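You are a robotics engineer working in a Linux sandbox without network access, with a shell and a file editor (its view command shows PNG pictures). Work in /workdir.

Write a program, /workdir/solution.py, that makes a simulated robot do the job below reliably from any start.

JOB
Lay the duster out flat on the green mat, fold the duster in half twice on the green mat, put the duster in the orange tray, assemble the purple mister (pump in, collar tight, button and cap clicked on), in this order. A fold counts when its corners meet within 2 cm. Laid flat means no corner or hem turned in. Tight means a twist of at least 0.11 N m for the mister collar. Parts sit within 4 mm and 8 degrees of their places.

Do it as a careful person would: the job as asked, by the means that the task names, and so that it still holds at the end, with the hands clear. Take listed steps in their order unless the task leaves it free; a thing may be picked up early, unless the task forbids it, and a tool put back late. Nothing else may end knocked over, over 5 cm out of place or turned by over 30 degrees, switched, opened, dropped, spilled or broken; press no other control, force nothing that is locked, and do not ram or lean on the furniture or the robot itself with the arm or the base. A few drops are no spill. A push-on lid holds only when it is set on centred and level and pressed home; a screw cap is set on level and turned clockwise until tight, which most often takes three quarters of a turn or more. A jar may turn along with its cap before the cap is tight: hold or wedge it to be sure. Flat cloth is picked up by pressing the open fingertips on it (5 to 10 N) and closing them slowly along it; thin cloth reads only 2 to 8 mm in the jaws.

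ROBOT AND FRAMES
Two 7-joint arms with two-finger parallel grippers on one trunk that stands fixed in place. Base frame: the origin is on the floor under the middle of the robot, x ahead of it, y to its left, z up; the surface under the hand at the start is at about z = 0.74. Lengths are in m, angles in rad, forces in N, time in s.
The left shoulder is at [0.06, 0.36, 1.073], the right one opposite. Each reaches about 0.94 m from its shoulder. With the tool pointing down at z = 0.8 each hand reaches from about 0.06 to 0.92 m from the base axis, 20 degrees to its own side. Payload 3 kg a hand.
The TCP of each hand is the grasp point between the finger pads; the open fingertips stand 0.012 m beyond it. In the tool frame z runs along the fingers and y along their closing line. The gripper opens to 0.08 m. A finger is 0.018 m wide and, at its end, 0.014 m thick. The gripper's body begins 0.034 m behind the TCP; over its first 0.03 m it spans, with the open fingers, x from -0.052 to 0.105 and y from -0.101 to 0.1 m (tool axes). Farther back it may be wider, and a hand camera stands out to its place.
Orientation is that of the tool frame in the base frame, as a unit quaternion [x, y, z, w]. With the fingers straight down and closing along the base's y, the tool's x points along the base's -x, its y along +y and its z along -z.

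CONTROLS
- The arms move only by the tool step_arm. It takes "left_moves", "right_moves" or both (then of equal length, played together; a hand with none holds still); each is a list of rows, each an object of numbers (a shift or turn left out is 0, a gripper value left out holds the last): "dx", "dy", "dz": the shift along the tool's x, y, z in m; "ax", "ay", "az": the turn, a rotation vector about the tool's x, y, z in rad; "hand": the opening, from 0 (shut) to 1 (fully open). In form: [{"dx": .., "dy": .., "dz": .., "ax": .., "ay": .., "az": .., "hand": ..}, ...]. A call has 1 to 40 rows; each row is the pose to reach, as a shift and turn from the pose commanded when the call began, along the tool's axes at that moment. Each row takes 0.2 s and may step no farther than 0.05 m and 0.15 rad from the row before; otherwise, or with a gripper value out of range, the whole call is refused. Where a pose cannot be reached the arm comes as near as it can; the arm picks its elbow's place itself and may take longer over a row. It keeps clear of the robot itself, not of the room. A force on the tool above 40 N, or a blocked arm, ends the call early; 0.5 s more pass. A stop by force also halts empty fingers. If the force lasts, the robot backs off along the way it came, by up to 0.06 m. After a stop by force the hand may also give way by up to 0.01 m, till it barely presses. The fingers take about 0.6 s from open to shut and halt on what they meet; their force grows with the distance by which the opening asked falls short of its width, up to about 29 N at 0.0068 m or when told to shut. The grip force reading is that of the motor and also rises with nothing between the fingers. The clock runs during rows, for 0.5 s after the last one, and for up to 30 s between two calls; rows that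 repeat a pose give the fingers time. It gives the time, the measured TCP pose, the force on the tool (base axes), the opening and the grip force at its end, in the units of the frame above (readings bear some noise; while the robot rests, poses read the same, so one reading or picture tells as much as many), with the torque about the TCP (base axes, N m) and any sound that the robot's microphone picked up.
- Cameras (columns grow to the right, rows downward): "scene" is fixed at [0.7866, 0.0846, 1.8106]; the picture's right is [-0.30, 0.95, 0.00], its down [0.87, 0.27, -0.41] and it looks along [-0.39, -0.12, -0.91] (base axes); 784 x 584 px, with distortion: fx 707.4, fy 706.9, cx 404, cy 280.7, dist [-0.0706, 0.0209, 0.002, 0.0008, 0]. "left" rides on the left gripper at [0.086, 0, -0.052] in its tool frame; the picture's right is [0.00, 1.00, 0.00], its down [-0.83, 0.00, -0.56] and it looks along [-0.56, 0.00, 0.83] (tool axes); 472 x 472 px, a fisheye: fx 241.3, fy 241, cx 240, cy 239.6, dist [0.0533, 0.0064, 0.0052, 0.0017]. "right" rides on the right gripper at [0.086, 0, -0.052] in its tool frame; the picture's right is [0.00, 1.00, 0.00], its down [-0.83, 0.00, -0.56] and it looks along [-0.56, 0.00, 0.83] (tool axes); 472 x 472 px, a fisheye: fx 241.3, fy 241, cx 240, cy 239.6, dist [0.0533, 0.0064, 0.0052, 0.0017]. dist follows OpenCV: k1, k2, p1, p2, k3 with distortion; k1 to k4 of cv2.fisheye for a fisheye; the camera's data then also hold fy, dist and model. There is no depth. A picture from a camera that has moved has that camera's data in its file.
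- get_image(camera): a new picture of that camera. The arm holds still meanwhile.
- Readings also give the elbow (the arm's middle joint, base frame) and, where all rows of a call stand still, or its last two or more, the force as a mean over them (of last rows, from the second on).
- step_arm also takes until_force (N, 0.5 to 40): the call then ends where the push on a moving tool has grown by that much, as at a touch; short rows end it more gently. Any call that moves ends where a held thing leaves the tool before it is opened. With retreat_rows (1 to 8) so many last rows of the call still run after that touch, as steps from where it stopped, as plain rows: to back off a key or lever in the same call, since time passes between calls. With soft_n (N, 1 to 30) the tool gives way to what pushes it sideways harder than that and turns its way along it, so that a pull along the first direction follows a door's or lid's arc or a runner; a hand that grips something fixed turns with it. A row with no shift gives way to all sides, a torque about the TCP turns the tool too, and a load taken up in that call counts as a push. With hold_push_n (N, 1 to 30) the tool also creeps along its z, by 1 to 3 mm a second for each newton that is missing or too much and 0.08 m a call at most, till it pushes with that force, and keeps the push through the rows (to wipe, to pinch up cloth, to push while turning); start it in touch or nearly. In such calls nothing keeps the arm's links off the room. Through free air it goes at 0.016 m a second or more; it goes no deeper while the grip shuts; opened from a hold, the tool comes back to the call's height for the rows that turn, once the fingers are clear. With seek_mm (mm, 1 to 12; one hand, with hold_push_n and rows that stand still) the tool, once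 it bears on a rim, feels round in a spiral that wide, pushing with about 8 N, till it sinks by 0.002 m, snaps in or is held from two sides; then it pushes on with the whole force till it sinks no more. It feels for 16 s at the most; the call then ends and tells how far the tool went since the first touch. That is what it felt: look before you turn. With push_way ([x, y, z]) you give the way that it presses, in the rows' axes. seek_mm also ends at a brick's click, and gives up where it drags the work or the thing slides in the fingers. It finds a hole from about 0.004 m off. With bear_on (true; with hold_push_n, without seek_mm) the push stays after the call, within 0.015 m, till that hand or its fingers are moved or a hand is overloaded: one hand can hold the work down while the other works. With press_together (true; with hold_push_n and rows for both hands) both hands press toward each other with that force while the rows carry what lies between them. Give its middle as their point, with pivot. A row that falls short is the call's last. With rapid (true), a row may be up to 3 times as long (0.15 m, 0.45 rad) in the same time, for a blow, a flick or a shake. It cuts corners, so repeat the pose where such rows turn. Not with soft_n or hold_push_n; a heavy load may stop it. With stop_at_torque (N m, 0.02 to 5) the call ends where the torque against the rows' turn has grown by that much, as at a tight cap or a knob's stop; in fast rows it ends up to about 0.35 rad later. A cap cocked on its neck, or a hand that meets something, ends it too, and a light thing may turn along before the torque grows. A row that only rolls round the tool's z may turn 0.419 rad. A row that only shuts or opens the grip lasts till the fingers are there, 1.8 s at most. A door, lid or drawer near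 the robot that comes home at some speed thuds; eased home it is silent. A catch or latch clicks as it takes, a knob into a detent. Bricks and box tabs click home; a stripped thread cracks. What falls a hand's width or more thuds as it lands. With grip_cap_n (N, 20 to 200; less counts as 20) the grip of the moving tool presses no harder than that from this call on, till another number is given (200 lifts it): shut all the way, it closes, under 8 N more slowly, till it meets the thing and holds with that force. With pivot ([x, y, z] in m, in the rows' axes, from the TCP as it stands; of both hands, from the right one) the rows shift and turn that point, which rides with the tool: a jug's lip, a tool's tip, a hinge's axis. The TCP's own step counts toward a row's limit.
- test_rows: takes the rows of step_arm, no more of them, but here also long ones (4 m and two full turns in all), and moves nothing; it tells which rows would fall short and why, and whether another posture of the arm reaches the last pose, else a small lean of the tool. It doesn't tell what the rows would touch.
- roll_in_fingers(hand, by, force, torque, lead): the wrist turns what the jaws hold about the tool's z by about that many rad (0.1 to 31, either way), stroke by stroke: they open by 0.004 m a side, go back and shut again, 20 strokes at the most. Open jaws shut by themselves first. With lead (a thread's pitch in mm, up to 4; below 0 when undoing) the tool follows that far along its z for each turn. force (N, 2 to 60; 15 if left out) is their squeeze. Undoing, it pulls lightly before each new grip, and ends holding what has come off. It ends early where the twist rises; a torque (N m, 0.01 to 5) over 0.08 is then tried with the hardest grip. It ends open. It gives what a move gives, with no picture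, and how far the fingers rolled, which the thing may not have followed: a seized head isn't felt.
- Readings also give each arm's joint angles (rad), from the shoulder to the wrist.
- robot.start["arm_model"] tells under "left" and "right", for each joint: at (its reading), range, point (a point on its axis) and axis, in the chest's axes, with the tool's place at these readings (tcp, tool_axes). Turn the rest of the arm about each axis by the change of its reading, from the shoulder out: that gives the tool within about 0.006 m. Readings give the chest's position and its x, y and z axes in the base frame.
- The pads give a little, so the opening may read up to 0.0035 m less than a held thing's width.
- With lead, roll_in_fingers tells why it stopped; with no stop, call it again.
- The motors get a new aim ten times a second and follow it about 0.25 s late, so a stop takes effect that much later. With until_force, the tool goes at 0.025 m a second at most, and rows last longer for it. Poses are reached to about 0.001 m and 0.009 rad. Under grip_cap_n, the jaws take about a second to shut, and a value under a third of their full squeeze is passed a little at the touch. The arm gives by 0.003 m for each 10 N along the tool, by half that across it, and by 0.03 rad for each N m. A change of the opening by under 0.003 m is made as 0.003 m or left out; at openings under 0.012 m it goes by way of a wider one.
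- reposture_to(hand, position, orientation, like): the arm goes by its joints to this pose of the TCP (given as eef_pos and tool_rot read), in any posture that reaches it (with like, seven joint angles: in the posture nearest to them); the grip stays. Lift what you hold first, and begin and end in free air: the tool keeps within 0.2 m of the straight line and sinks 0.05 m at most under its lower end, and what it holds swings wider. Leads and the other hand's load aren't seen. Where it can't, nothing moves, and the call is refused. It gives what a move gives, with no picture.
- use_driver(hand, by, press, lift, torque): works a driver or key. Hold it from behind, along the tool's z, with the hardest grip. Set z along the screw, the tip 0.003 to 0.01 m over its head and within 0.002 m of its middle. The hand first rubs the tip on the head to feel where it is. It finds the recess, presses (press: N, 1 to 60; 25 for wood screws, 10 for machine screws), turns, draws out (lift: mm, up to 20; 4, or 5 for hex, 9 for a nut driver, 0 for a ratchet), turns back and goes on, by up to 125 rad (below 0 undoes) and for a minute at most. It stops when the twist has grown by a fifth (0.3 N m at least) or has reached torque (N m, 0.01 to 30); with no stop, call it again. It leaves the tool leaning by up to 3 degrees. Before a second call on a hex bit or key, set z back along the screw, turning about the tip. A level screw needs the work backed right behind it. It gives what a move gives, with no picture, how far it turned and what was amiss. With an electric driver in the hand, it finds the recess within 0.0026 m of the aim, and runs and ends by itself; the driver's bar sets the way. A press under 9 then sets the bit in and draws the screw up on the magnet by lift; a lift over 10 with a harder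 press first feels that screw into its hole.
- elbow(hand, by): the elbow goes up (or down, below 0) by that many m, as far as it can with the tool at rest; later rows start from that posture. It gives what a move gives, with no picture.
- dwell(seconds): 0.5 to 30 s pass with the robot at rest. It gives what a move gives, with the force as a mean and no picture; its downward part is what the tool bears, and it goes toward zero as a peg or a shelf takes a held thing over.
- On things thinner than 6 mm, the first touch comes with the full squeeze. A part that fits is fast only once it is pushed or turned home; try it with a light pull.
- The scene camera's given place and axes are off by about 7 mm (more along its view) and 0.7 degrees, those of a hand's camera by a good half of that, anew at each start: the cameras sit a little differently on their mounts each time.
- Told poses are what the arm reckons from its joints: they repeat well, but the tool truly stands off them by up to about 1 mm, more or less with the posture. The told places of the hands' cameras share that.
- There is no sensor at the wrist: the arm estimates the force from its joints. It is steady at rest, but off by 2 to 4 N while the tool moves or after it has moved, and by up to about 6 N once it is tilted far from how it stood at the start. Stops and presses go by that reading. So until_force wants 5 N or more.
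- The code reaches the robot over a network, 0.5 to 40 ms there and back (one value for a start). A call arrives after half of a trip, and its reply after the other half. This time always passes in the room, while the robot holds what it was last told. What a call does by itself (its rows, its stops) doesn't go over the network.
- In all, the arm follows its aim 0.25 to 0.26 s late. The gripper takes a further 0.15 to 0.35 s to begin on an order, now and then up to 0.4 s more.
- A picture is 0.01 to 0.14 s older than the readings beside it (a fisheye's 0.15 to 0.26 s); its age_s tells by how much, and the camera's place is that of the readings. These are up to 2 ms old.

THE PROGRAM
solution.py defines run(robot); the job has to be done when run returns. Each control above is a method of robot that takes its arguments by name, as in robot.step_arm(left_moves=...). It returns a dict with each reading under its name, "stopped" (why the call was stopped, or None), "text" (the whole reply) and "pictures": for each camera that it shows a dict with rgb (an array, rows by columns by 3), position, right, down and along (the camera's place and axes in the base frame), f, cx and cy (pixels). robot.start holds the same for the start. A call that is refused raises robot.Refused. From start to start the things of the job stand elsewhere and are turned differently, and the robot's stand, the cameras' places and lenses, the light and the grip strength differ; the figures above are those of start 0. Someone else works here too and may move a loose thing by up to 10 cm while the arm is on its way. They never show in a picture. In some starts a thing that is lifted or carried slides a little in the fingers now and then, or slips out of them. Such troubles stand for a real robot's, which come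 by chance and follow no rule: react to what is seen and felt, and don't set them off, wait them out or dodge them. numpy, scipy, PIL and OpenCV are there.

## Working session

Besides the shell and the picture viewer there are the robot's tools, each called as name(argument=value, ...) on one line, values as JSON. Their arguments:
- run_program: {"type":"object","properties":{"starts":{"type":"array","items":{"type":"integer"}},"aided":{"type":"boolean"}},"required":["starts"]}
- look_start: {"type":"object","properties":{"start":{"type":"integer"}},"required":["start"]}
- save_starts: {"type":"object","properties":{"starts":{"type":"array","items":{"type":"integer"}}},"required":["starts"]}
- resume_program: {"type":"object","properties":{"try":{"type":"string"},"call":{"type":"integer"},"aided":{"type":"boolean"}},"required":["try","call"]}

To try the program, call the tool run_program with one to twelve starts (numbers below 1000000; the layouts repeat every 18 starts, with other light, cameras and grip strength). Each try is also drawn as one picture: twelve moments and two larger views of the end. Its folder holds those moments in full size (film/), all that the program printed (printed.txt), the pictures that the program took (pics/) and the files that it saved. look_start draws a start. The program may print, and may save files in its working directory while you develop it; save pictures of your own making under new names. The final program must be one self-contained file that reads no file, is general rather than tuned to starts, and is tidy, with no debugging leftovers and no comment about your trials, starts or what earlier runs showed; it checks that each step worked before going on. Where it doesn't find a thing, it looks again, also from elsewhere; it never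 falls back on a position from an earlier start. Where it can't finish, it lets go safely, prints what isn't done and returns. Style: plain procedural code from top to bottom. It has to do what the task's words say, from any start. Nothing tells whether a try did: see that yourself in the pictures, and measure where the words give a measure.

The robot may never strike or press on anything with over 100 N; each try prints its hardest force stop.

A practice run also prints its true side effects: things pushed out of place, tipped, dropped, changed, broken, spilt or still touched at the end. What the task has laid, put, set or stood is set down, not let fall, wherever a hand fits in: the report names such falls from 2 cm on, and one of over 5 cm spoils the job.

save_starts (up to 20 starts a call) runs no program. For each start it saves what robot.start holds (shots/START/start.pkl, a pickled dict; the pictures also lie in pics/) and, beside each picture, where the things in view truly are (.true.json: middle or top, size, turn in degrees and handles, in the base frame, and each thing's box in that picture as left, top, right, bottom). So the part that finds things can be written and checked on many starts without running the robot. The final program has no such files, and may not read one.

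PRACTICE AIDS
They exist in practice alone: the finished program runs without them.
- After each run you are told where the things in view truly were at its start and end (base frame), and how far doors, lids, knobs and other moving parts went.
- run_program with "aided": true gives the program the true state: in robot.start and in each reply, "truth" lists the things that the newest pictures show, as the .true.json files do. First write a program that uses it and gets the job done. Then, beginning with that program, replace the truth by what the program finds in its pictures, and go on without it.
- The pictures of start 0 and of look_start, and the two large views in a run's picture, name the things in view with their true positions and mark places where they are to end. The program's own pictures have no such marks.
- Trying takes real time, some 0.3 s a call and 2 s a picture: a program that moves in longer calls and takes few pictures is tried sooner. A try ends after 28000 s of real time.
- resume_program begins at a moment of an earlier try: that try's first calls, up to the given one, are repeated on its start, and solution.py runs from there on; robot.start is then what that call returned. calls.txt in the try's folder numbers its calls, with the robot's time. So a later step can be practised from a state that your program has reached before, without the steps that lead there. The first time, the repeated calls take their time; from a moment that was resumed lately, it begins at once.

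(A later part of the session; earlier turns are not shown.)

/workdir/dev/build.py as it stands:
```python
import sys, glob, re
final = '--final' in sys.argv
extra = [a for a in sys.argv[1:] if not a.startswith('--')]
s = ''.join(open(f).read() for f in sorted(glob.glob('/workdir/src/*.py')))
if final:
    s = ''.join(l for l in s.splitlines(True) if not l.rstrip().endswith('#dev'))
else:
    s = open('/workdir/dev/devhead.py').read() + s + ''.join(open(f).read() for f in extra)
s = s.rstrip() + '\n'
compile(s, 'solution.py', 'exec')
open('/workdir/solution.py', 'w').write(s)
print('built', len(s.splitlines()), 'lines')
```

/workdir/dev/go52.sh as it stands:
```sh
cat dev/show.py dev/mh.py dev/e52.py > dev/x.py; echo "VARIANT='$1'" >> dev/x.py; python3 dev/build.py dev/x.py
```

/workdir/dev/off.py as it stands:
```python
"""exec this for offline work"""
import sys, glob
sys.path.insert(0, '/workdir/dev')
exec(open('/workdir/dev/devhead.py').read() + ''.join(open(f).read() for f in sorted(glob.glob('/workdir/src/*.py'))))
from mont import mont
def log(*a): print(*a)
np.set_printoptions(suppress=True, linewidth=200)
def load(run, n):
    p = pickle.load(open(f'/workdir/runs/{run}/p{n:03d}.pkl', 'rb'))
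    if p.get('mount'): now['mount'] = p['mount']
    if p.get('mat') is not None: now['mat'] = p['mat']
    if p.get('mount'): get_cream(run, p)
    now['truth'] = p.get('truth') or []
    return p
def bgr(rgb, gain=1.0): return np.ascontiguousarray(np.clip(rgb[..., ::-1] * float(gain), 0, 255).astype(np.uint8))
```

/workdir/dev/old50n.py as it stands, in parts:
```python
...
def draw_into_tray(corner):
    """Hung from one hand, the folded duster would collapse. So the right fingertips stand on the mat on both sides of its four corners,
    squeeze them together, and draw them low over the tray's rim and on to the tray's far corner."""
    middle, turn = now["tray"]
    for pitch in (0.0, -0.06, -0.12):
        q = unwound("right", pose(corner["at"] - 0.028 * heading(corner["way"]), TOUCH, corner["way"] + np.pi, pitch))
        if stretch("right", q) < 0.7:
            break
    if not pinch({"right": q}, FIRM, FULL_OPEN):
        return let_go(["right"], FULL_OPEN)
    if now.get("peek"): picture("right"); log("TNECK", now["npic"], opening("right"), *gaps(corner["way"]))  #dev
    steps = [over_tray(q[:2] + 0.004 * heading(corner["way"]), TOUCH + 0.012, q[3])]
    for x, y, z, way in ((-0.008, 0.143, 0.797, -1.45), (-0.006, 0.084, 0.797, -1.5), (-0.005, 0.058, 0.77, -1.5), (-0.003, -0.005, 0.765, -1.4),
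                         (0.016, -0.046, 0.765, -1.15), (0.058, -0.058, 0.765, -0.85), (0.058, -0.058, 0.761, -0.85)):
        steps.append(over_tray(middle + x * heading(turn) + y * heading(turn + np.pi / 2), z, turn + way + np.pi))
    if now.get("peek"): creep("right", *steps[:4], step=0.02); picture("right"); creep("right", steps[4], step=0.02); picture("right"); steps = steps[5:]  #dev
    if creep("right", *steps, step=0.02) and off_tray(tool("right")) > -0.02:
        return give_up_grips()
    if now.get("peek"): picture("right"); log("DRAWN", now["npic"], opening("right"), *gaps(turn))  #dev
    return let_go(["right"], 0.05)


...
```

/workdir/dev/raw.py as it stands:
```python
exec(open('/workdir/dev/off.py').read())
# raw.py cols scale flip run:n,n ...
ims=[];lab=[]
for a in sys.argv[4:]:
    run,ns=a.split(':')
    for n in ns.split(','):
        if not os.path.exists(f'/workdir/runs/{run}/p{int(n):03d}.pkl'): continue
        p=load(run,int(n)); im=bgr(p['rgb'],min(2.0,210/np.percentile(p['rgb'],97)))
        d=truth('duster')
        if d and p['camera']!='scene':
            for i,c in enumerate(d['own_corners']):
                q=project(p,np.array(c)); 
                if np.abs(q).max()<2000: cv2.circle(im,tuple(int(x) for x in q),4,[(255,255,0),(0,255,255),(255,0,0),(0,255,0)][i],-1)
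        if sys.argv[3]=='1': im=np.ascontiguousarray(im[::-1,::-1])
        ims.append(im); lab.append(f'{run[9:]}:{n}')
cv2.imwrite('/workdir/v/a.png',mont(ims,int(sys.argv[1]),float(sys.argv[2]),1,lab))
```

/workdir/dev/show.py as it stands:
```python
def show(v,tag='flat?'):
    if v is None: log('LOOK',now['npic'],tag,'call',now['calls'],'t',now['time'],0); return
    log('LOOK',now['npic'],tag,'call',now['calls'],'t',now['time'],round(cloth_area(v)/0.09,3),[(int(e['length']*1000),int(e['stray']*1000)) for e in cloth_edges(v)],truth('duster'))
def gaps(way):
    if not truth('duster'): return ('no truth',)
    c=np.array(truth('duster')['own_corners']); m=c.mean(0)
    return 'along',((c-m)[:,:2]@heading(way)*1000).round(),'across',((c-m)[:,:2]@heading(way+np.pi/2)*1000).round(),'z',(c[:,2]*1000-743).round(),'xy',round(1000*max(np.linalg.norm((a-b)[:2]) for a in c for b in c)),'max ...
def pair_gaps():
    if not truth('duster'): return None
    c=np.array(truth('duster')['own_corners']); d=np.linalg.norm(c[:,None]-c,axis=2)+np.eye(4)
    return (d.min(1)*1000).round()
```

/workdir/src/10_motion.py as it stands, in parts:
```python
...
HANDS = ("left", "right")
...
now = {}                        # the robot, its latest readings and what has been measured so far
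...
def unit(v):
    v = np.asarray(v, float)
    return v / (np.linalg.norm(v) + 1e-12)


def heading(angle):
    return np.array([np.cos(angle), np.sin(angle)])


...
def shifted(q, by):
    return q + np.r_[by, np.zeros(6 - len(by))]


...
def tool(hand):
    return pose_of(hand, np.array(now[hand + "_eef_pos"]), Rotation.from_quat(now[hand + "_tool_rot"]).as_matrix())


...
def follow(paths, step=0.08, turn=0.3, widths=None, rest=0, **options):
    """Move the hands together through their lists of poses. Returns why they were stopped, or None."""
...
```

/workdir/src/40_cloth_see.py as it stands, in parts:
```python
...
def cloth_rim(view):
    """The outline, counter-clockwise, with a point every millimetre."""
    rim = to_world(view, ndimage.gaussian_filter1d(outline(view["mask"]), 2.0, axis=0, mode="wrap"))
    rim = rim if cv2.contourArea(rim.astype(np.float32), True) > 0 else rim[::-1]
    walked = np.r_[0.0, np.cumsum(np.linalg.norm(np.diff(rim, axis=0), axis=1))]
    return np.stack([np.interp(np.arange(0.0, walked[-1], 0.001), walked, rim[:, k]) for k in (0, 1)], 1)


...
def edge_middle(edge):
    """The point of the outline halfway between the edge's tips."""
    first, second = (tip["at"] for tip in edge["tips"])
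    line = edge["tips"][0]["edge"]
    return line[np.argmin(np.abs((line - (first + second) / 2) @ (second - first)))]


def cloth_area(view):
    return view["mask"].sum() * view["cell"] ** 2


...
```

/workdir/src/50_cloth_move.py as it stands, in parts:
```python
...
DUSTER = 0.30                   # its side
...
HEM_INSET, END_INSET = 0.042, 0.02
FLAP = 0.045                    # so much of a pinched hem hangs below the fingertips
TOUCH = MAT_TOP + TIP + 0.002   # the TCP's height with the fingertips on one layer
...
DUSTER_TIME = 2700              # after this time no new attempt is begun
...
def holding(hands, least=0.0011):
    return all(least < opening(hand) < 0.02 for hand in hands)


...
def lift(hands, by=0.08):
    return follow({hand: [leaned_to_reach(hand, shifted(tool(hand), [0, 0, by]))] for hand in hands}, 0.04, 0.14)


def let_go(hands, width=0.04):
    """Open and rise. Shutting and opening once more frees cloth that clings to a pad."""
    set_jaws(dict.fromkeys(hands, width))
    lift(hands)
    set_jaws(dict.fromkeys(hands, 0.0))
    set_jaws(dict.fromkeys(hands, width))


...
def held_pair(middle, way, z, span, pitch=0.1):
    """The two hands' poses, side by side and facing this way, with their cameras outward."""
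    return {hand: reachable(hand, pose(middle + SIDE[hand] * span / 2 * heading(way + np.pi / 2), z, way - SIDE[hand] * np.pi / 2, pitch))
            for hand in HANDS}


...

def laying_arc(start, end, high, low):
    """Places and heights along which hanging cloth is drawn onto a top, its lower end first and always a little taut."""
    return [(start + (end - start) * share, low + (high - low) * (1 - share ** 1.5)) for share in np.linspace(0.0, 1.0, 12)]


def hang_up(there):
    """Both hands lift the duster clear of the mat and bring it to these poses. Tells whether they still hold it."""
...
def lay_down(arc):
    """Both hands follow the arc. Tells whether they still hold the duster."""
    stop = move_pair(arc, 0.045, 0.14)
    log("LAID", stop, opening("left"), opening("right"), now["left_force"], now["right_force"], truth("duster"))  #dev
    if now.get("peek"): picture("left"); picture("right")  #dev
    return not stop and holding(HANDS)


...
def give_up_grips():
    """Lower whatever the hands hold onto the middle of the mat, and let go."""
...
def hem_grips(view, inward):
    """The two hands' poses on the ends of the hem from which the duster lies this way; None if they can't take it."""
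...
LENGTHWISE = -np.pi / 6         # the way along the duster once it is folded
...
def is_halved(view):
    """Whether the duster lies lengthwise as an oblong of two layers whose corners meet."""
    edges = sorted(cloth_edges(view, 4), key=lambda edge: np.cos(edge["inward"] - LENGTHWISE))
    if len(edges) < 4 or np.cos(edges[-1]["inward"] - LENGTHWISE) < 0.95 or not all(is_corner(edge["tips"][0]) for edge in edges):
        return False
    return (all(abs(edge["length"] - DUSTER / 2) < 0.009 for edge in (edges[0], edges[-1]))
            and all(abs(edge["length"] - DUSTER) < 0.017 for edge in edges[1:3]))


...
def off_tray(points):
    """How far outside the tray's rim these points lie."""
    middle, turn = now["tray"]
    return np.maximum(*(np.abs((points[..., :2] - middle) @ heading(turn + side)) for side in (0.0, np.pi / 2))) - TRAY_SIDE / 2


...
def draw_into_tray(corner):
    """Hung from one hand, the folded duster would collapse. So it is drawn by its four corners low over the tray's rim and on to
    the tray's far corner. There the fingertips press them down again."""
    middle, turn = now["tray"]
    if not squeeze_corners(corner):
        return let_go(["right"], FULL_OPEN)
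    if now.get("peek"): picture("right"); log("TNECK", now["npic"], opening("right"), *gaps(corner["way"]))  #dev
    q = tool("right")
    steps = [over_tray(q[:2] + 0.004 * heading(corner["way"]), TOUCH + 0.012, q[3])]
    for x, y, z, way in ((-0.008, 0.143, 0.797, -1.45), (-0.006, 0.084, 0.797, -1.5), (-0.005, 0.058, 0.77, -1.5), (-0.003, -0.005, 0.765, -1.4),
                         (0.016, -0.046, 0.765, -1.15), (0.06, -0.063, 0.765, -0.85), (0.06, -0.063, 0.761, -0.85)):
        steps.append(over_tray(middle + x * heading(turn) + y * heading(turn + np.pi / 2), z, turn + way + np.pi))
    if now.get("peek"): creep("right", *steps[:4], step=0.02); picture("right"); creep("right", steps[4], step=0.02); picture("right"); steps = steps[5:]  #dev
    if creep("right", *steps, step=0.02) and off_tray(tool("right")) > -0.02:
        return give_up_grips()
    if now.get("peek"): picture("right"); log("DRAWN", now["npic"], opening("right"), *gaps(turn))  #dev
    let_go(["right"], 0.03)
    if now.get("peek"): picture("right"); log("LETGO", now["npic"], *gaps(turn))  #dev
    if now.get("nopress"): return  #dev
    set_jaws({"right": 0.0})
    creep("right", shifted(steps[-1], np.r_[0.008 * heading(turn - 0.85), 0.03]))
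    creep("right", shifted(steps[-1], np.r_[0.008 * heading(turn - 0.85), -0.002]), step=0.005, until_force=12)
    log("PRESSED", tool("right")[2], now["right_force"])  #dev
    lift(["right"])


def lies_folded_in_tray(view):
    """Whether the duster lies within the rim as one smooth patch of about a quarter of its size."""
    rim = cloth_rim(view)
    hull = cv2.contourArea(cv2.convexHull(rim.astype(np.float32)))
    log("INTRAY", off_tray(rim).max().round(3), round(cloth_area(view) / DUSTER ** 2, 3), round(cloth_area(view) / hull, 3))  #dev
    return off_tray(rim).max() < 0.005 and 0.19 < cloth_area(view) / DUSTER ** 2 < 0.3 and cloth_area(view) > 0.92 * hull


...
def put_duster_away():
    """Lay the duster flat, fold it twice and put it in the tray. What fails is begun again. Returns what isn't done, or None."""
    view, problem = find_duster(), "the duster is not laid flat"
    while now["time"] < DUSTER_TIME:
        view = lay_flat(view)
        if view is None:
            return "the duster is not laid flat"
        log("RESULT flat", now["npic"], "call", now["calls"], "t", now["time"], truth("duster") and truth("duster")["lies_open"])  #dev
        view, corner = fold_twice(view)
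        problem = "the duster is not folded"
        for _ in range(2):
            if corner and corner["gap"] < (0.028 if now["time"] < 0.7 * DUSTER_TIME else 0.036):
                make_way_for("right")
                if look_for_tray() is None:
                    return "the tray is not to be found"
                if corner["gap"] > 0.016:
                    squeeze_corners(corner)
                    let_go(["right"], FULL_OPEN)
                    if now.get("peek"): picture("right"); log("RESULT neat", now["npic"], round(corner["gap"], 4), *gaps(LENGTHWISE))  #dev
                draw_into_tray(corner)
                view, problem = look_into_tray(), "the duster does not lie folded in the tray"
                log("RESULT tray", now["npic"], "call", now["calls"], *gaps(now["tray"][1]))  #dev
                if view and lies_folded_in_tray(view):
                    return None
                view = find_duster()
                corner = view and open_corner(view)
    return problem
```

```bash
cd /workdir && sed -n 288,446p src/50_cloth_move.py
```

```text
    let_go([other])
    if holding([hand]):
        travel({other: parking(other)}, 1.08)
        steps = [pose(at_mat(x, 0.0), z, -SIDE[hand] * 1.2) for x, z in ((0.06, 1.17), (0.04, 1.0), (-0.06, 0.78))]
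        move(hand, raised(hand, tool(hand), 1.12), *[unwound(hand, reachable(hand, q)) for q in steps], step=0.05)
    let_go([hand])


def take_second_corner():
    """Laid down by both hands, the duster is a triangle. Its tip is the corner next to the right hand's."""
    taut, way = np.clip(hands_apart(), 0.22, 0.4), 0.12
    span = min(taut, 0.29)
    end = at_mat(-0.125, -0.115) + span / 2 * heading(way + np.pi / 2)
    move_pair([held_pair(end + 0.12 * heading(way), way, 1.15, taut, 0.0)], 0.05, 0.2, rest=2)
    arc = [held_pair(middle, way, z, span, 0.0) for middle, z in laying_arc(end + 0.28 * heading(way), end, 1.01, 0.8)]
    if not hang_up(arc[0]) or not lay_down(arc[1:]):
        return False
    set_jaws({"left": 0.04})
    aside = shifted(pose(at_mat(-0.135, -0.125), 0.815, np.pi / 2), [0, 0, 0, 0, 0.1, -0.35])
    creep("left", shifted(tool("left"), [0.03, 0, 0.1]), step=0.04)
    swing("right", aside)
    view = cloth_view(look_from("left", view_pose("left", at_mat(0.01, 0.1), 1.14, -0.3, 0.4)))
    tips = [] if view is None else [tip for tip in cloth_tips(view) if is_corner(tip, 2.0)]
    tips = [tip for tip in tips if 0.17 < np.linalg.norm(tip["at"] - aside[:2]) < 0.32 and tip["behind"] @ unit(aside[:2] - tip["at"]) > 0.8]
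    log("APEX", now["npic"], [(t["at"] - now["mat"][:2], t["angle"], np.linalg.norm(t["at"] - aside[:2])) for t in tips], truth("duster"))  #dev
    if not tips:
        return False
    tip = min(tips, key=lambda tip: bearing(tip["at"] - aside[:2]))
    inward = heading(bearing(tip["behind"]) - np.pi / 2)
    return pinch({"left": corner_pose("left", tip["at"], tip["behind"], inward)})


def hem_grips(view, inward):
    """The two hands' poses on the ends of the hem from which the duster lies this way; None if they can't take it."""
    rim = cloth_rim(view)
    first, last = (np.argmax(rim @ heading(inward + side * 0.75 * np.pi)) for side in (1, -1))
    hem = np.roll(rim, -first, 0)[:(last - first) % len(rim)]
    if np.linalg.norm(rim[last] - rim[first]) < 0.19:
        return None
    hem = hem[len(hem) // 5:-len(hem) // 5]
    along = np.linalg.svd(hem - hem.mean(0), full_matrices=False)[2][0]
    along, inward = along * np.sign(along[1]), along[::-1] * [1, -1]
    inward = inward * np.sign(inward @ (rim.mean(0) - hem.mean(0)))
    line = np.arange(-46, 47) * view["cell"]
    offsets = np.stack(np.meshgrid(line, line, indexing="ij"), -1)
    pads = (np.abs(offsets @ along) < END_INSET - 0.002) & (np.abs(offsets @ inward) < HEM_INSET - 0.002)
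    places = cell_places(view)
    places = places[(cv2.erode(view["mask"].astype(np.uint8), pads.astype(np.uint8)) > 0) & on_mat(places, 0.012)]
    if len(places) < 100:
        return None
    poses = {hand: pinch_pose(hand, places[np.argmax(places @ (SIDE[hand] * along - inward))],
                              bearing(-SIDE[hand] * along) + np.array([0.0, 0.12, -0.12, 0.24, -0.24])) for hand in HANDS}
    log("HEM", round(float(np.linalg.norm(rim[last] - rim[first])), 3), round(bearing(inward), 2), {h: None if q is None else (q[:2] - now["mat"][:2]).round(3) for h, q in poses.items()})  #dev
    if any(q is None for q in poses.values()) or np.linalg.norm((poses["left"] - poses["right"])[:2]) < 0.16:
        return None
    return poses


def spread_out(drawn):
    """The hands hold a hem by its ends. They hang the duster up and draw it this way onto the mat, so that the trailing hem lies smooth."""
    ahead = np.cos(drawn)
    start = at_mat(np.clip(now["mat"][0] - 0.2 * ahead, 0.31, 0.845) - now["mat"][0], 0.02)
    if lift(HANDS, 0.12) or not hang_up(held_pair(start, 0.0, 1.0, max(0.2, hands_apart() - 0.012))):
        return False
    span = pull_taut(DUSTER - 0.025)
    if not lay_down([held_pair(middle, 0.0, z, span) for middle, z in laying_arc(start, at_mat(0.1 * ahead, 0.02), 1.0, TOUCH + FLAP)]):
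        return False
    put_hem_down(HANDS, heading(drawn))
    return True


def is_flat(view, stray):
    """Whether the duster lies on the mat with four full corners and four straight hems of the full length."""
    edges = cloth_edges(view)
    return (len(edges) == 4 and cloth_area(view) > 0.968 * DUSTER ** 2 and on_mat(cloth_rim(view), -0.002).all()
            and all(abs(edge["tips"][0]["angle"] - np.pi / 2) < 0.22 and max(edge["stray"], edge["tips"][0]["blunt"]) < stray
                    and abs(edge["length"] - DUSTER) < 0.011 for edge in edges))


def lay_flat(view):
    """Begins with this view of the duster. Returns the view of the flat duster, or None."""
    passes, strokes, drawn, least, share = 0, 0, 0.0, 0.8, 0.0
    while view is not None:
        if time.time() > now.get("until", np.inf): return None  #dev
        before, share = share, cloth_area(view) / DUSTER ** 2
        helps = strokes == 0 or share > min(0.92, before + 0.02)
        corners = corner_strokes(view, drawn) if share > least and strokes < 4 and helps else None
        if is_flat(view, 0.009 if corners else 0.0128):
            break
        if now["time"] > DUSTER_TIME:
            return None
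        poses = hem_grips(view, drawn) if share > least and passes < (5 if share > 0.69 else 2) and not corners else None
        done = True
        if corners:
            tug(corners)
            strokes += 1
        elif poses:
            passes, strokes = passes + 1, 0
            if not pinch(poses) and max(map(opening, HANDS)) < 0.02:
                let_go(HANDS, WIDE)
            else:
                drawn = np.pi - drawn
                done = holding(HANDS) and spread_out(drawn)
        else:
            now["hangings"], passes, strokes, drawn, least = now.get("hangings", -1) + 1, 0, 0, 0.0, 0.47
            done = take_any_edge(view, now["hangings"]) and take_lowest_corner() and take_second_corner() and spread_out(drawn)
        if not done:
            log("MISS")  #dev
            give_up_grips()
            drawn, least = 0.0, 0.8
        view = find_duster()
    return view


# ---------------------------------------------------------------- folding

LENGTHWISE = -np.pi / 6         # the way along the duster once it is folded
SCOOP = 0.045                   # so much of an edge is pushed up into the jaws


def fold_once(view):
    """The hands lift the middle line till the halves hang together, and draw them onto the mat."""
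    edges = sorted(cloth_edges(view, 4), key=lambda edge: np.sin(edge["inward"]))
    left, right = edge_middle(edges[0]), edge_middle(edges[-1])
    across, turns = unit(left - right), np.array([0.0, 0.12, -0.12, 0.24, -0.24])
    if not pinch({"left": pinch_pose("left", left - 0.017 * across, bearing(-across) + turns),
                  "right": pinch_pose("right", right + 0.017 * across, bearing(across) + turns)}, FIRM, 0.045):
        return let_go(HANDS, 0.045)
    hang, span, way = MAT_TOP + TIP + DUSTER / 2 - 0.014, hands_apart() - 0.004, LENGTHWISE + np.pi / 2
    if move_pair([held_pair((left + right) / 2, bearing(across) - np.pi / 2, hang + 0.025, span)], 0.04, 0.14):
        return give_up_grips()
    span = pull_taut(span + 0.024) + 0.003
    end = at_mat(np.clip(0.58 - now["mat"][0], -0.022, 0.025), -0.02) + (DUSTER / 4 - 0.022) * heading(way)
    arc = [held_pair(place, way, z, span) for place, z in laying_arc(end - 0.165 * heading(way), end, hang, TOUCH + 0.006)]
    if not hang_up(arc[0]) or not lay_down(arc[1:]):
        return give_up_grips()
    return let_go(HANDS, 0.03)


def pin_and_set(poses, inward, width):
    """The jaws go slowly to this width, while the finger that lies this way keeps its place. The poses are those for shut jaws."""
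    for _ in range(5):
        rows = {}
        for hand, q in poses.items():
            widths = np.linspace(opening(hand), width, 13)[[*range(13), 12]]
            rows[hand + "_moves"] = [row_to(tool(hand), shifted(q, -was / 2 * inward), aim) for was, aim in zip(widths, widths[1:])]
        if not order("step_arm", **rows)["stopped"]:
            return


def scoop(poses, inward):
    """A pinch takes only the layer that it touches. So one fingertip pins all layers, and the other, on the mat, pushes their edges in."""
    press_along({hand: np.r_[tool(hand)[:2], q[2:]] for hand, q in poses.items()}, 0.005)
    press_along({hand: shifted(q, -opening(hand) / 2 * inward) for hand, q in poses.items()}, 0.005)
    if now.get("peek"): picture("right"); log("DOWN", now["npic"], [(now[h + "_force"], now[h + "_torque"]) for h in poses], truth("duster"))  #dev
    pin_and_set(poses, inward, 0.013)
    if now.get("peek"): picture("right"); log("TENT", now["npic"], [(now[h + "_force"], opening(h)) for h in poses], truth("duster"))  #dev
    return close_on({hand: shifted(q, -0.004 * inward) for hand, q in poses.items()}, [0.0], WIDE)
```

```bash
cd /workdir && sh dev/go52.sh B && cat dev/t60.py | head -40 && grep -h "^RESULT" runs/095_start*/log.txt | head -0; for k in 72 73 74 78 79 81 82 84 86 87 88 89; do echo == $k; grep -h "^RESULT" runs/095_start$k/log.txt | cut -c1-150; done
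```

```text
built 2166 lines
exec(open('/workdir/dev/off.py').read())
import re,glob
log=lambda *a: None
for run in sorted(os.listdir('/workdir/runs')):
    if run<os.environ.get('FROM','078'): continue
    f=f'/workdir/runs/{run}/log.txt'
    if not os.path.exists(f): continue
    for tag,n in re.findall(r'RESULT (fold2|even) (\d+)',open(f).read()):
        p=load(run,int(n)); v=cloth_view(p); d=truth('duster')
        if v is None or d is None: continue
        rim=cloth_rim(v); out=LENGTHWISE-np.pi/4
        found=outer_corner(v,rim.mean(0)+0.1*heading(out),out)
        if found is None: continue
        c=np.array(d['own_corners']); c=c[np.argsort(c[:,2],kind='stable')]
        s=''
        for turn in (-0.75*np.pi,0.75*np.pi):
            e,st=stripes(v,found[0],found[1]+turn); w=heading(found[1]+turn)
            s+=f" | dir {np.degrees(wrap(found[1]+turn)):5.0f} even {e:5.2f} start {st*1000:4.0f} len {np.ptp(rim@w)*1000:5.1f} true {((c[:,:2]-found[0])@w*1000).round()}"
        print(run[:3],run[9:],n,tag,s,'z',(c[:,2]*1000-743).round(),'xy',round(1000*max(np.linalg.norm((a-b)[:2]) for a in c for b in c)))
== 72
RESULT flat 23 call 131 t 178.7 0.96
RESULT fold1 26 call 154 True [8. 8. 2. 2.]
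RESULT fold2 37 call 185 along [ 15.   8.  -9. -14.] across [ 0.  2. -2. -0.] z [ 1.  5. 14. 17.] xy 29 max 33
RESULT even 38 call 196 along [ 4.  8. -5. -7.] across [-1.  4. -3. -1.] z [ 1.  5. 13. 16.] xy 16 max 20
RESULT neat 40 0.0172 along [-5.  2.  1.  2.] across [-5. -3.  2.  7.] z [ 6.  8. 10. 27.] xy 14 max 25
RESULT tray 46 call 238 along [-11.   1.   5.   5.] across [-4. -3.  3.  5.] z [ 3.  3.  2. 11.] xy 18 max 20
RESULT flat 64 call 408 t 591.8 0.96
RESULT fold1 67 call 431 True [10. 35. 35. 10.]
RESULT fold2 78 call 463 along [ 1. -7.  8. -2.] across [ -4.  24.  -9. -11.] z [17.  1.  4.  6.] xy 36 max 36
RESULT tray 85 call 496 along [ 25. -61.  21.  15.] across [-40. 114. -38. -36.] z [12.  9.  4.  2.] xy 177 max 177
RESULT duster None call 496 t 716.0 2230
RESULT mister None call 868 t 1209.9 3168
== 73
RESULT flat 67 call 471 t 705.1 0.98
RESULT fold1 70 call 494 True [5. 5. 2. 2.]
RESULT fold2 81 call 526 along [ 9.  5. -6. -8.] across [ 2. -1. -1.  0.] z [ 1.  2. 13. 16.] xy 17 max 23
RESULT tray 88 call 557 along [ 7.  6. -4. -9.] across [ 7.  3. -3. -6.] z [2. 2. 9. 9.] xy 21 max 22
RESULT duster None call 557 t 821.0 2842
== 74
RESULT flat 30 call 221 t 318.2 0.99
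RESULT fold1 33 call 244 False [18. 18. 27. 27.]
RESULT flat 54 call 457 t 676.9 1.0
RESULT fold1 57 call 480 True [23. 23.  8.  8.]
RESULT fold2 68 call 511 along [-11.   7.  -3.   7.] across [-10.  19.  -6.  -4.] z [ 9. 15.  3.  3.] xy 34 max 35
RESULT even 69 call 522 along [-4.  7. -4.  1.] across [-9. 20. -6. -5.] z [ 9. 14.  3.  1.] xy 31 max 31
RESULT neat 71 0.0245 along [-5.  6.  0. -1.] across [-5. 11. -5. -1.] z [ 2. 11.  7.  9.] xy 20 max 22
RESULT tray 77 call 562 along [-6.  5. -1.  2.] across [-6. 10. -3. -1.] z [3. 7. 5. 6.] xy 19 max 20
RESULT duster the duster is not laid flat call 797 t 1149.3 3353
== 78
RESULT flat 26 call 158 t 222.8 0.98
RESULT fold1 29 call 182 True [ 5.  5. 48. 48.]
RESULT fold2 40 call 214 along [ 27.  29.  34. -90.] across [-30. -31. -32.  93.] z [ 1.  3. 16. 15.] xy 177 max 177
RESULT duster the duster is not laid flat call 605 t 924.5 3593
== 79
RESULT flat 81 call 581 t 865.4 0.98
RESULT fold1 84 call 604 True [5. 9. 9. 5.]
RESULT fold2 95 call 636 along [-5.  0. 11. -7.] across [-1. -1.  3. -1.] z [ 2. 14.  6.  1.] xy 18 max 19
RESULT neat 97 0.0258 along [-5.  3.  8. -5.] across [ 1.  0. -1.  0.] z [10. 14.  4.  4.] xy 13 max 14
RESULT tray 103 call 676 along [-6.  1. 11. -6.] across [ 2. -3. -0.  2.] z [ 6. 11.  4.  2.] xy 17 max 17
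RESULT duster None call 676 t 1003.5 3660
== 81
RESULT flat 57 call 462 t 730.6 0.99
RESULT fold1 60 call 485 True [ 6.  6. 13. 13.]
RESULT fold2 71 call 517 along [  3.   7.   2. -12.] across [ 1. -4. -4.  6.] z [ 1.  1.  7. 19.] xy 22 max 28
RESULT even 72 call 528 along [ 0.  5.  1. -7.] across [ 1. -3. -4.  5.] z [ 1.  1.  6. 17.] xy 14 max 21
RESULT neat 74 0.0228 along [-5.  3.  6. -4.] across [-2.  1. -6.  7.] z [ 3.  1.  9. 30.] xy 16 max 31
RESULT tray 80 call 568 along [ -8.   9.  12. -13.] across [ 2.  3. -7.  1.] z [ 4.  2.  3. 33.] xy 26 max 40
RESULT duster the duster is not laid flat call 768 t 1199.0 3471
== 82
RESULT flat 40 call 263 t 390.4 0.99
RESULT fold1 43 call 286 True [8. 9. 9. 8.]
RESULT fold2 54 call 317 along [-8. -0.  5.  4.] across [-0.  1. -3.  2.] z [18.  2.  3.  7.] xy 13 max 20
RESULT neat 56 0.0172 along [-0. -4. -1.  5.] across [-4.  2.  3. -1.] z [22.  1.  1. 15.] xy 9 max 22
RESULT tray 62 call 357 along [ 1. -8.  2.  4.] across [-7.  6.  5. -4.] z [10.  2.  2.  3.] xy 16 max 18
RESULT duster None call 357 t 519.9 1620
RESULT mister None call 635 t 886.6 2339
== 84
RESULT flat 61 call 466 t 713.2 0.99
RESULT fold1 64 call 489 False [21.  7.  7. 21.]
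RESULT duster the duster is not laid flat call 643 t 982.5 3695
== 86
RESULT flat 27 call 173 t 261.4 0.99
RESULT fold1 30 call 196 True [10. 10.  3.  3.]
RESULT fold2 41 call 227 along [ -3.  14.   3. -14.] across [-0.  3.  3. -6.] z [19.  1.  1.  1.] xy 30 max 30
RESULT neat 43 0.0273 along [-9. 14. -1. -4.] across [-3.  0.  1.  2.] z [35. 23. 10.  1.] xy 23 max 35
RESULT tray 54 call 283 along [ 12.  31.  28. -73.] across [-52. -52. -42. 145.] z [29. 13.  5.  2.] xy 223 max 223
RESULT duster the duster is not laid flat call 694 t 1059.7 3326
== 87
RESULT flat 29 call 179 t 262.6 0.98
RESULT fold1 32 call 202 True [ 6.  6. 28. 28.]
RESULT fold2 43 call 233 along [  4.   6.   0. -10.] across [-1. -3. -8. 12.] z [ 1.  4. 16. 19.] xy 22 max 26
RESULT flat 86 call 546 t 851.1 0.98
RESULT fold1 89 call 569 True [10. 10. 21. 21.]
RESULT fold2 100 call 600 along [ 5. -1.  4. -8.] across [-2. -2. -4.  8.] z [10. 19.  5.  5.] xy 17 max 18
RESULT tray 107 call 631 along [ 6.  5. -7. -3.] across [-3. -3. -4.  9.] z [ 6. 18.  2.  7.] xy 15 max 20
RESULT duster None call 631 t 964.3 3265
== 88
RESULT flat 27 call 182 t 255.2 1.0
RESULT fold1 28 call 209 False [57. 57. 33. 33.]
RESULT flat 77 call 632 t 969.8 1.0
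RESULT fold1 80 call 667 True [12. 12.  5.  5.]
RESULT fold2 91 call 698 along [-0.  1.  1. -1.] across [-3. -3.  5.  1.] z [6. 1. 2. 1.] xy 9 max 9
RESULT neat 93 0.0199 along [ 6. -5. -1.  0.] across [-2. -5.  7.  0.] z [16.  4.  7.  2.] xy 12 max 17
RESULT tray 99 call 741 along [ 5. -7. -5.  6.] across [-8. -8.  6. 10.] z [9. 2. 6. 2.] xy 21 max 21
RESULT duster None call 741 t 1111.5 3745
== 89
RESULT duster the duster is not laid flat call 569 t 877.6 3560
```

resume_program(try="095_start72", call=218, aided=true)

```text
start 72: the program ran to its end; ended at 310 s after 16 calls; force stops 0; side effects: none; picture: runs/097_start72/film.png
truly, at the start (base frame, m): duster middle [0.553, 0.103, 0.759], its own corners [[0.503, 0.028, 0.744], [0.453, 0.104, 0.749], [0.626, 0.138, 0.744], [0.663, 0.053, 0.745]], 32% lying open; green mat top [0.525, 0.068, 0.743], turned 90.0 degrees; duster tray top [0.64, -0.265, 0.744], turned -94.0 degrees; mister pump middle [0.459, -0.335, 0.817], turned -90.0 degrees; mister collar middle [0.368, -0.254, 0.76], turned -96.0 degrees; spray button middle [0.353, -0.185, 0.756], turned -23.0 degrees; mister cap middle [0.404, -0.337, 0.762], turned -43.0 degrees; coriander pot middle [0.535, -0.425, 0.767], turned 90.0 degrees; salt pot middle [0.455, -0.425, 0.767], turned 90.0 degrees; cumin pot middle [0.615, -0.425, 0.767], turned 90.0 degrees; chilli pot middle [0.535, -0.507, 0.767], turned 90.0 degrees; spice spoon middle [0.686, -0.43, 0.779], turned -90.0 degrees; pepper pot middle [0.455, -0.507, 0.767], turned 90.0 degrees; turmeric pot middle [0.375, -0.425, 0.767], turned 90.0 degrees; spice spoon middle [0.686, -0.5, 0.779], turned -90.0 degrees; mister bottle middle [0.44, -0.188, 0.81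], turned -90.0 degrees
truly, at the end (base frame, m): duster middle [0.652, -0.265, 0.755], its own corners [[0.692, -0.355, 0.748], [0.698, -0.354, 0.749], [0.704, -0.35, 0.756], [0.702, -0.349, 0.766]], 19% lying open; green mat top [0.525, 0.068, 0.743], turned 90.0 degrees; duster tray top [0.64, -0.265, 0.744], turned -94.0 degrees; mister pump middle [0.459, -0.335, 0.817], turned -90.0 degrees; mister collar middle [0.368, -0.254, 0.76], turned -96.0 degrees; spray button middle [0.353, -0.185, 0.756], turned -23.0 degrees; mister cap middle [0.404, -0.337, 0.762], turned -43.0 degrees; spice spoon middle [0.686, -0.43, 0.779], turned -90.0 degrees; orange tray middle [0.64, -0.265, 0.757], turned -94.0 degrees; cumin pot middle [0.615, -0.425, 0.767], turned 90.0 degrees; spice spoon middle [0.686, -0.5, 0.779], turned -90.0 degrees; spoon rest middle [0.685, -0.465, 0.753], turned -90.0 degrees; coriander pot middle [0.535, -0.425, 0.767], turned 90.0 degrees; chilli pot middle [0.535, -0.507, 0.767], turned 90.0 degrees; salt pot middle [0.455, -0.425, 0.767], turned 90.0 degrees; mister bottle middle [0.44, -0.188, 0.81], turned -90.0 degrees
truly, parts that move: brown carton back bottom flap turns from 90 (shut) to 0 (open) degrees: 0 at the start, 0 to 0 on the way, 0 at the end; brown carton right bottom flap turns from 90 (shut) to 0 (open) degrees: -0 at the start, -0 to -0 on the way, -0 at the end; brown carton back wall turns from 90 (shut) to 0 (open) degrees: 178 at the start, 178 to 178 on the way, 178 at the end; brown carton right wall turns from 90 (shut) to 0 (open) degrees: 2 at the start, 2 to 2 on the way, 2 at the end
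```

```bash
cd /workdir; grep "^BOTTLE\|^RESULT" runs/097_start72/log.txt; python3 dev/raw.py 4 0.95 1 097_start72:1,2,3,4,5,6,7
```

```text
BOTTLE [0.119, 0.106, 0.098, 0.097, 0.12, 0.172, 0.235, 0.235]
RESULT along [-7. -1.  5.  3.] across [-3. -2.  2.  3.] z [ 5.  6. 13. 23.] xy 13 max 21 0.19
```

View /workdir/v/a.png

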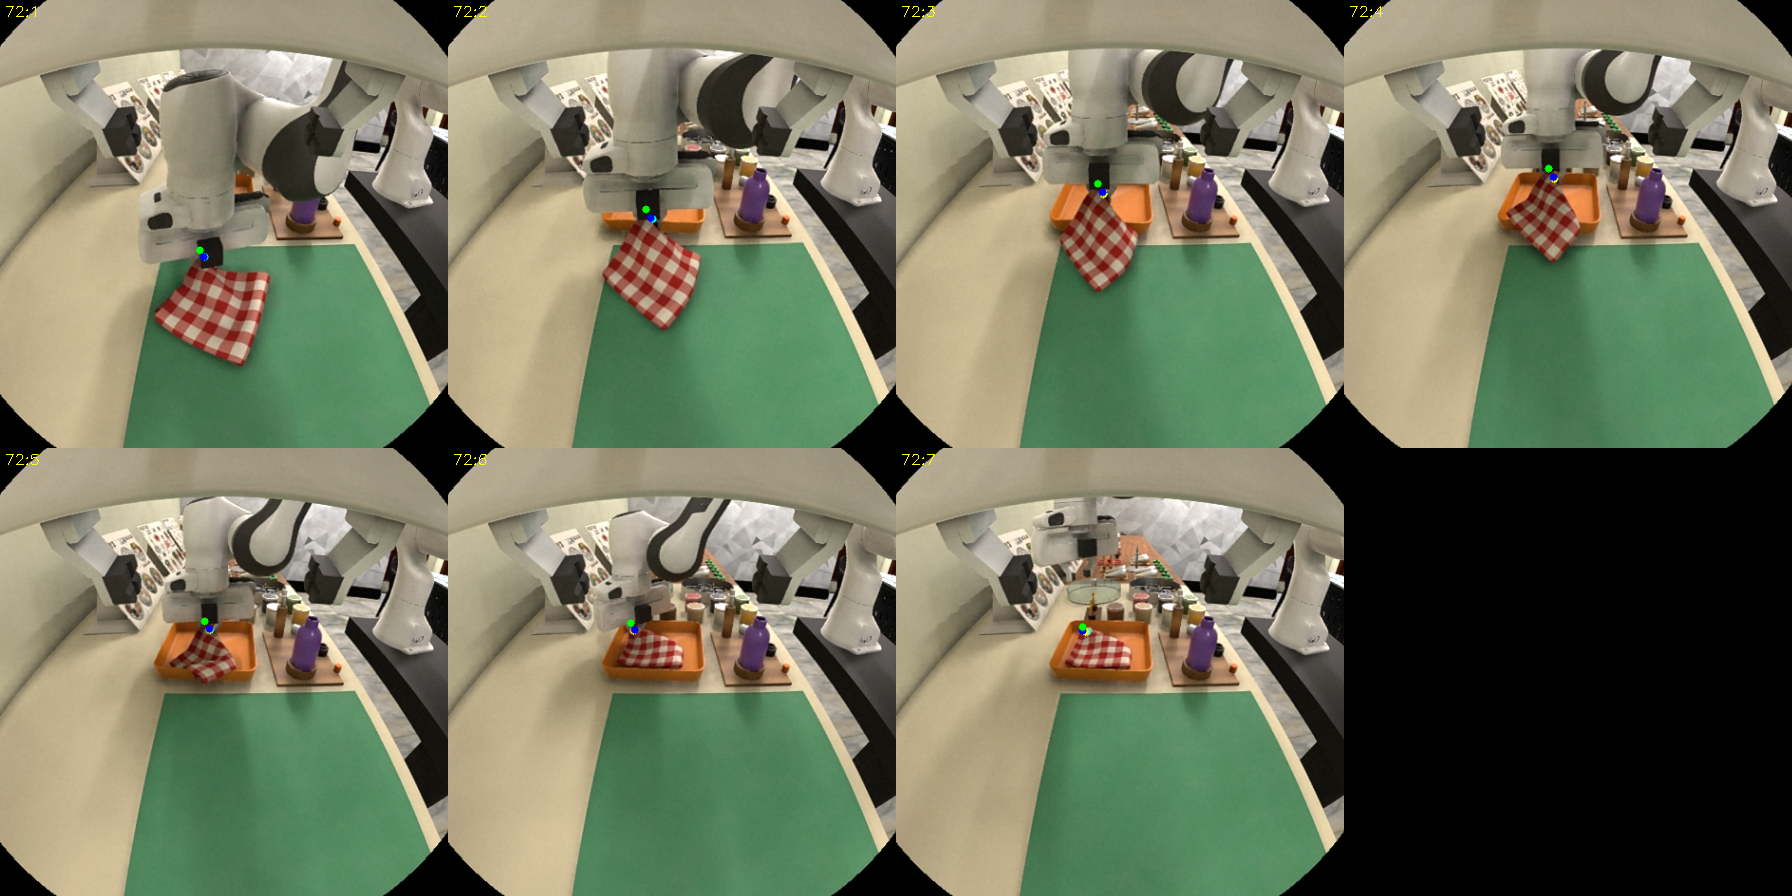

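```bash
cd /workdir && cp src/50_cloth_move.py dev/old50o.py && python3 - <<'EOF'
p='src/50_cloth_move.py'; s=open(p).read()
def rep(a,b):
    global s
    assert s.count(a)==1,(s.count(a),a)
    s=s.replace(a,b)
# 1 no press
i=s.index('    if now.get("nopress"): return  #dev'); j=s.index('\n\ndef lies_folded_in_tray')
s=s[:i]+s[j:]
rep('''on to
    the tray's far corner. There the fingertips press them down again."""''','''on to
    the tray's far corner."""''')
# 2 tray check
rep('off_tray(rim).max() < 0.005 and 0.19 < cloth_area','off_tray(rim).max() < 0.012 and 0.175 < cloth_area')
# 3 fold 1
rep('''        return let_go(HANDS, 0.045)
    hang, span, way''','''        return let_go(HANDS, 0.045)
    follow({hand: [shifted(tool(hand), [0, 0, 0.025])] for hand in HANDS}, 0.02, 0.14, rest=1)
    if not holding(HANDS):
        lift(HANDS, -0.02)
        return let_go(HANDS, 0.045)
    hang, span, way''')
rep('''    arc = [held_pair(place, way, z, span) for place, z in laying_arc(end - 0.165 * heading(way), end, hang, TOUCH + 0.006)]
    if not hang_up(arc[0]) or not lay_down(arc[1:]):
        return give_up_grips()
    return let_go(HANDS, 0.03)''','''    arc = laying_arc(end - 0.185 * heading(way), end - 0.035 * heading(way), hang, TOUCH + 0.008, 1.25) + [(end, TOUCH + 0.006)]
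    arc = [held_pair(place, way, z, span) for place, z in arc]
    if not hang_up(arc[0]) or not lay_down(arc[1:]):
        return give_up_grips()
    return let_go(HANDS, 0.03)''')
rep('''"""The hands lift the middle line till the halves hang together, and draw them onto the mat."""''','''"""The hands lift the middle line till the halves hang together, and draw them onto the mat and a little along it."""''')
rep('''def laying_arc(start, end, high, low):''','''def laying_arc(start, end, high, low, bow=1.5):''')
rep('(1 - share ** 1.5)','(1 - share ** bow)')
rep('''    left, right = edge_middle(edges[0]), edge_middle(edges[-1])
    across, turns = unit(left - right), np.array''','''    left, right = (edge_middle(edge) + 0.001 * heading(0.0) for edge in (edges[0], edges[-1]))
    across, turns = unit(left - right), np.array''')
rep('''    return (all(abs(edge["length"] - DUSTER / 2) < 0.009 for edge in (edges[0], edges[-1]))''','''    return (all(-0.009 < edge["length"] - DUSTER / 2 < 0.0075 for edge in (edges[0], edges[-1]))''')
# unfolding
rep('''def hem_grips(view, inward):''','''def hem_grips(view, inward, inset=HEM_INSET):''')
rep('''    line = np.arange(-46, 47) * view["cell"]''','''    line = np.arange(-60, 61) * view["cell"]''')
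rep('''(np.abs(offsets @ inward) < HEM_INSET - 0.002)''','''(np.abs(offsets @ inward) < inset - 0.002)''')
rep('''def lay_flat(view):''','''def lies_doubled(view):
    """Whether the duster lies as the oblong that a first fold leaves, be it a good one or not."""
    length, width = (np.ptp(cloth_rim(view) @ heading(LENGTHWISE + turn)) for turn in (0.0, np.pi / 2))
    return abs(length - DUSTER) < 0.035 and width < 0.21 and cloth_area(view) > 0.78 * length * width > 0.034


def lay_flat(view):''')
rep('''        done = True
        if corners:''','''        if passes == 0 and lies_doubled(view):
            poses, drawn, least = hem_grips(view, LENGTHWISE + np.pi / 2, 0.052), 0.0, 0.47
        done = True
        if corners:''')
rep('''LENGTHWISE = -np.pi / 6         # the way along the duster once it is folded
''','')
rep('''FLAP = 0.045 ''','''LENGTHWISE = -np.pi / 6         # the way along the duster once it is folded
FLAP = 0.045 ''')
rep('(0.028 if now["time"] < 0.7 * DUSTER_TIME else 0.036)','(0.0265 if now["time"] < 0.8 * DUSTER_TIME else 0.036)')
open(p,'w').write(s)
p='dev/e52.py'; s=open(p).read()
rep("'B':(","'C':((-0.018, 0.143, 0.794, -1.5), (-0.018, 0.088, 0.793, -1.55), (-0.018, 0.068, 0.766, -1.55), (-0.014, -0.02, 0.764, -1.5),(0.012, -0.055, 0.764, -1.15), (0.06, -0.063, 0.765, -0.85), (0.06, -0.063, 0.761, -0.85)),\n'B':(")
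open(p,'w').write(s)
EOF
sed -n '/^def cloth_view/,/^def /p' src/40_cloth_see.py | head -30; sed -n '/^def give_up_grips/,/^def /p' src/50_cloth_move.py; grep -h "^TNECK\|^DRAWN\|^LETGO\|^INTRAY" runs/095_start*/log.txt | cut -c1-150; cat dev/mh.py | head -60; sh dev/go52.sh C
```

```text
def cloth_view(shot, centre=None, z=MAT_TOP + 0.002):
    """A top view with the duster's mask, or None where it isn't to be seen."""
    view = top_view(shot, now["mat"][:2] if centre is None else centre, 0.29, z)
    red, blue, dyed = dye(view["rgb"], shot["camera"])
    mat = on_mat(cell_places(view), 0.004) & view["seen"]
    green = mat & (red < -0.35)
    bare = np.median(red[green]) if green.sum() > 500 else -0.55
    dyed &= view["seen"]
    woven = closed(dyed, 14)
    mask = opened(np.where(mat, (red > 0.55 * bare) & (blue < 0.45) & grown(dyed, 24), woven), 2)
    found = [p for p in patches(mask, 3000) if (p & dyed).sum() > 0.35 * p.sum()]
    if not found:
        return None
    view.update(mask=ndimage.binary_fill_holes(found[0]), red=red)
    return view


def cloth_rim(view):
def give_up_grips():
    """Lower whatever the hands hold onto the middle of the mat, and let go."""
    set_jaws({hand: 0.0 if opening(hand) < 0.02 else opening(hand) for hand in HANDS}, 3)
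    hand = "left" if holding(["left"]) else "right"
    other = "left" if hand == "right" else "right"
    let_go([other])
    if holding([hand]):
        travel({other: parking(other)}, 1.08)
        steps = [pose(at_mat(x, 0.0), z, -SIDE[hand] * 1.2) for x, z in ((0.06, 1.17), (0.04, 1.0), (-0.06, 0.78))]
        move(hand, raised(hand, tool(hand), 1.12), *[unwound(hand, reachable(hand, q)) for q in steps], step=0.05)
    let_go([hand])


def take_second_corner():
TNECK 41 0.0048 along [ 3.  4. -1. -6.] across [-3. -1. -1.  5.] z [ 7.  7. 11. 36.] xy 13 max 32
DRAWN 44 0.0045 along [-1.  1. -1.  2.] across [-5. -5. -1. 10.] z [16. 16. 20. 44.] xy 16 max 32
LETGO 45 along [-8. -1.  4.  4.] across [-4. -3.  2.  5.] z [ 5.  5. 10. 23.] xy 15 max 23
INTRAY -0.029 0.183 0.979
TNECK 80 0.0045 along [ 10. -29.  12.   7.] across [-1.  4. -1. -2.] z [28.  1. 10. 13.] xy 41 max 47
DRAWN 83 0.0042 along [ 23. -71.  26.  22.] across [-37. 106. -36. -33.] z [37.  9. 18. 22.] xy 172 max 173
LETGO 84 along [ 23. -63.  20.  19.] across [-39. 114. -39. -35.] z [25.  9.  8. 11.] xy 176 max 176
INTRAY -0.011 0.19 0.956
TNECK 83 0.0043 along [ 3.  2. -2. -3.] across [ 1.  0. -0. -1.] z [ 8. 10. 14. 19.] xy 7 max 13
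DRAWN 86 0.0043 along [ 3.  2. -1. -3.] across [-1. -1.  1.  2.] z [15. 18. 22. 27.] xy 7 max 14
LETGO 87 along [ 5.  4. -3. -6.] across [ 4.  3. -3. -4.] z [ 3.  4. 11. 11.] xy 13 max 16
INTRAY -0.007 0.194 0.958
TNECK 72 0.0033 along [ 4. -9.  4.  1.] across [-3.  6. -1. -1.] z [ 7. 15.  9. 12.] xy 16 max 17
DRAWN 75 0.0033 along [-0.  2. -0. -2.] across [-6. 13. -5. -2.] z [15. 14. 18. 21.] xy 19 max 19
LETGO 76 along [-5.  5. -1.  1.] across [-5. 10. -3. -1.] z [5. 9. 7. 9.] xy 19 max 19
INTRAY 0.009 0.245 0.981
TNECK 98 0.0039 along [-7.  2. 10. -5.] across [-0. -0.  1. -1.] z [18. 20. 10. 12.] xy 17 max 19
DRAWN 101 0.0035 along [-5.  1.  7. -4.] across [ 5. -2. -6.  4.] z [26. 28. 19. 20.] xy 16 max 17
LETGO 102 along [-6.  3.  9. -6.] across [ 2. -2. -2.  2.] z [11. 16. 10.  4.] xy 15 max 16
INTRAY -0.007 0.247 0.989
TNECK 75 0.0051 along [ -1.   2.  10. -11.] across [-2. -2.  1.  4.] z [ 6.  1.  7. 41.] xy 21 max 42
DRAWN 78 0.0049 along [  1.   4.  10. -16.] across [ 1. -1. -6.  6.] z [21. 17. 23. 53.] xy 29 max 42
LETGO 79 along [ -5.   9.  12. -16.] across [ 0.  3. -8.  4.] z [ 5.  2.  7. 42.] xy 30 max 47
INTRAY -0.021 0.183 0.977
TNECK 57 0.005 along [ 4. -5. -4.  5.] across [-0.  0. -0.  0.] z [21.  1.  1. 13.] xy 9 max 22
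DRAWN 60 0.0046 along [ 2. -3. -2.  3.] across [-3.  4.  2. -3.] z [31.  9. 11. 21.] xy 10 max 24
LETGO 61 along [-1. -4. -1.  5.] across [-6.  5.  5. -5.] z [23.  3.  4. 13.] xy 13 max 23
INTRAY -0.005 0.196 0.947
TNECK 44 0.0044 along [-4. 10. -2. -4.] across [-8.  0.  4.  4.] z [24. 19. 16.  0.] xy 16 max 27
DRAWN 47 0.0044 along [ 19.  33.  28. -80.] across [-46. -52. -40. 137.] z [42. 43. 37.  4.] xy 220 max 224
LETGO 48 along [  7.  36.  30. -74.] across [-50. -50. -42. 143.] z [36. 25.  9.  2.] xy 222 max 223
TNECK 102 0.0046 along [  3.   2.   6. -11.] across [ 1. -1. -1.  0.] z [12. 38.  2. 10.] xy 17 max 36
DRAWN 105 0.0043 along [ 2.  3.  3. -7.] across [-2. -1. -6.  9.] z [20. 47. 10. 19.] xy 18 max 37
LETGO 106 along [ 6.  1. -4. -3.] across [-1. -2. -3.  7.] z [20. 36.  4. 17.] xy 12 max 32
INTRAY -0.017 0.196 0.971
TNECK 94 0.0041 along [ 6.  2. -6. -3.] across [ 6. -3. -2. -1.] z [24.  5. 11.  1.] xy 15 max 26
DRAWN 97 0.0038 along [ 6.  0. -4. -2.] across [-1. -3.  3.  1.] z [38. 12. 19.  8.] xy 11 max 31
LETGO 98 along [ 2. -1. -3.  1.] across [-7. -6.  6.  6.] z [33. 12. 14.  2.] xy 14 max 34
INTRAY -0.003 0.248 0.978
NAME={'bottle':'mister bottle','pump':'mister pump','collar':'mister collar','button':'spray button','cap':'mister cap'}
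OFF={'bottle':0.0625,'pump':0.052,'collar':-0.003,'button':0,'cap':0}
def error_of(kind,part):
    kind=kind.split()[0]; t=truth(NAME[kind])
    return None if t is None else ((part[:3]-OFF[kind]*part[3:]-t['centre'])*1000).round(1)
def check_held(hand,kind,held,tag):
    if not now.get('truth'): return
    shot=picture(hand); t=truth(NAME[kind]); b=truth('mister bottle'); p=truth('mister pump')
    part=out_of_hand(tool(hand),held); e=error_of(kind,part)
    seen,share=fit_part([shot],kind,part,(0.003,0.003,0.003,0.1),(6,3,2,1.5))
    log(tag,kind,'p%d'%now['npic'],'call',now['calls'],'err(tool)',None if e is None else (e@axes(tool(hand))).round(1),'seen',((into_hand(tool(hand),seen)-held)*[1000,1000,1000,57,57,57]).round(1),round(share,2),'true',t and (t['centre'],t['tilt']),'bottle',b and b['centre'][:2],'pump',p and p['centre'])
def in_tool(hand,kind,part):
    e=error_of(kind,part)
    return None if e is None else (e@axes(tool(hand))).round(1)
def keep_note(**k):
    pickle.dump(k,open(f"n{now['npic']:03d}.pkl",'wb'))
def true_offset(kind):
    t=truth(NAME[kind]); b=truth('mister bottle'); p=truth('mister pump')
    if t is None or b is None: return None
    return ((np.array(t['centre'])-b['centre'])[:2]*1000).round(1), t['centre'][2], t['tilt'], 'bottle', b['centre'][:2], b['tilt'], 'pump', p and (((np.array(p['centre'])-b['centre'])[:2]*1000).round(1), p['tilt'])
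def dev_stage():
    view=look_at_duster(); pts=cell_places(view)[view['mask']][::20]
    c=[at_mat(x,y) for x in np.arange(-0.15,0.16,0.03) for y in np.arange(-0.13,0.14,0.03)]
    c=[p for p in c if 0.42<p[0]<0.62 and p[1]<0.2]
    now['stage']=max(c,key=lambda p:min(np.linalg.norm(pts-p,axis=1).min(),0.11)-0.1*p[1])
    log('STAGE',now['stage'],np.linalg.norm(pts-now['stage'],axis=1).min())
built 2174 lines
```

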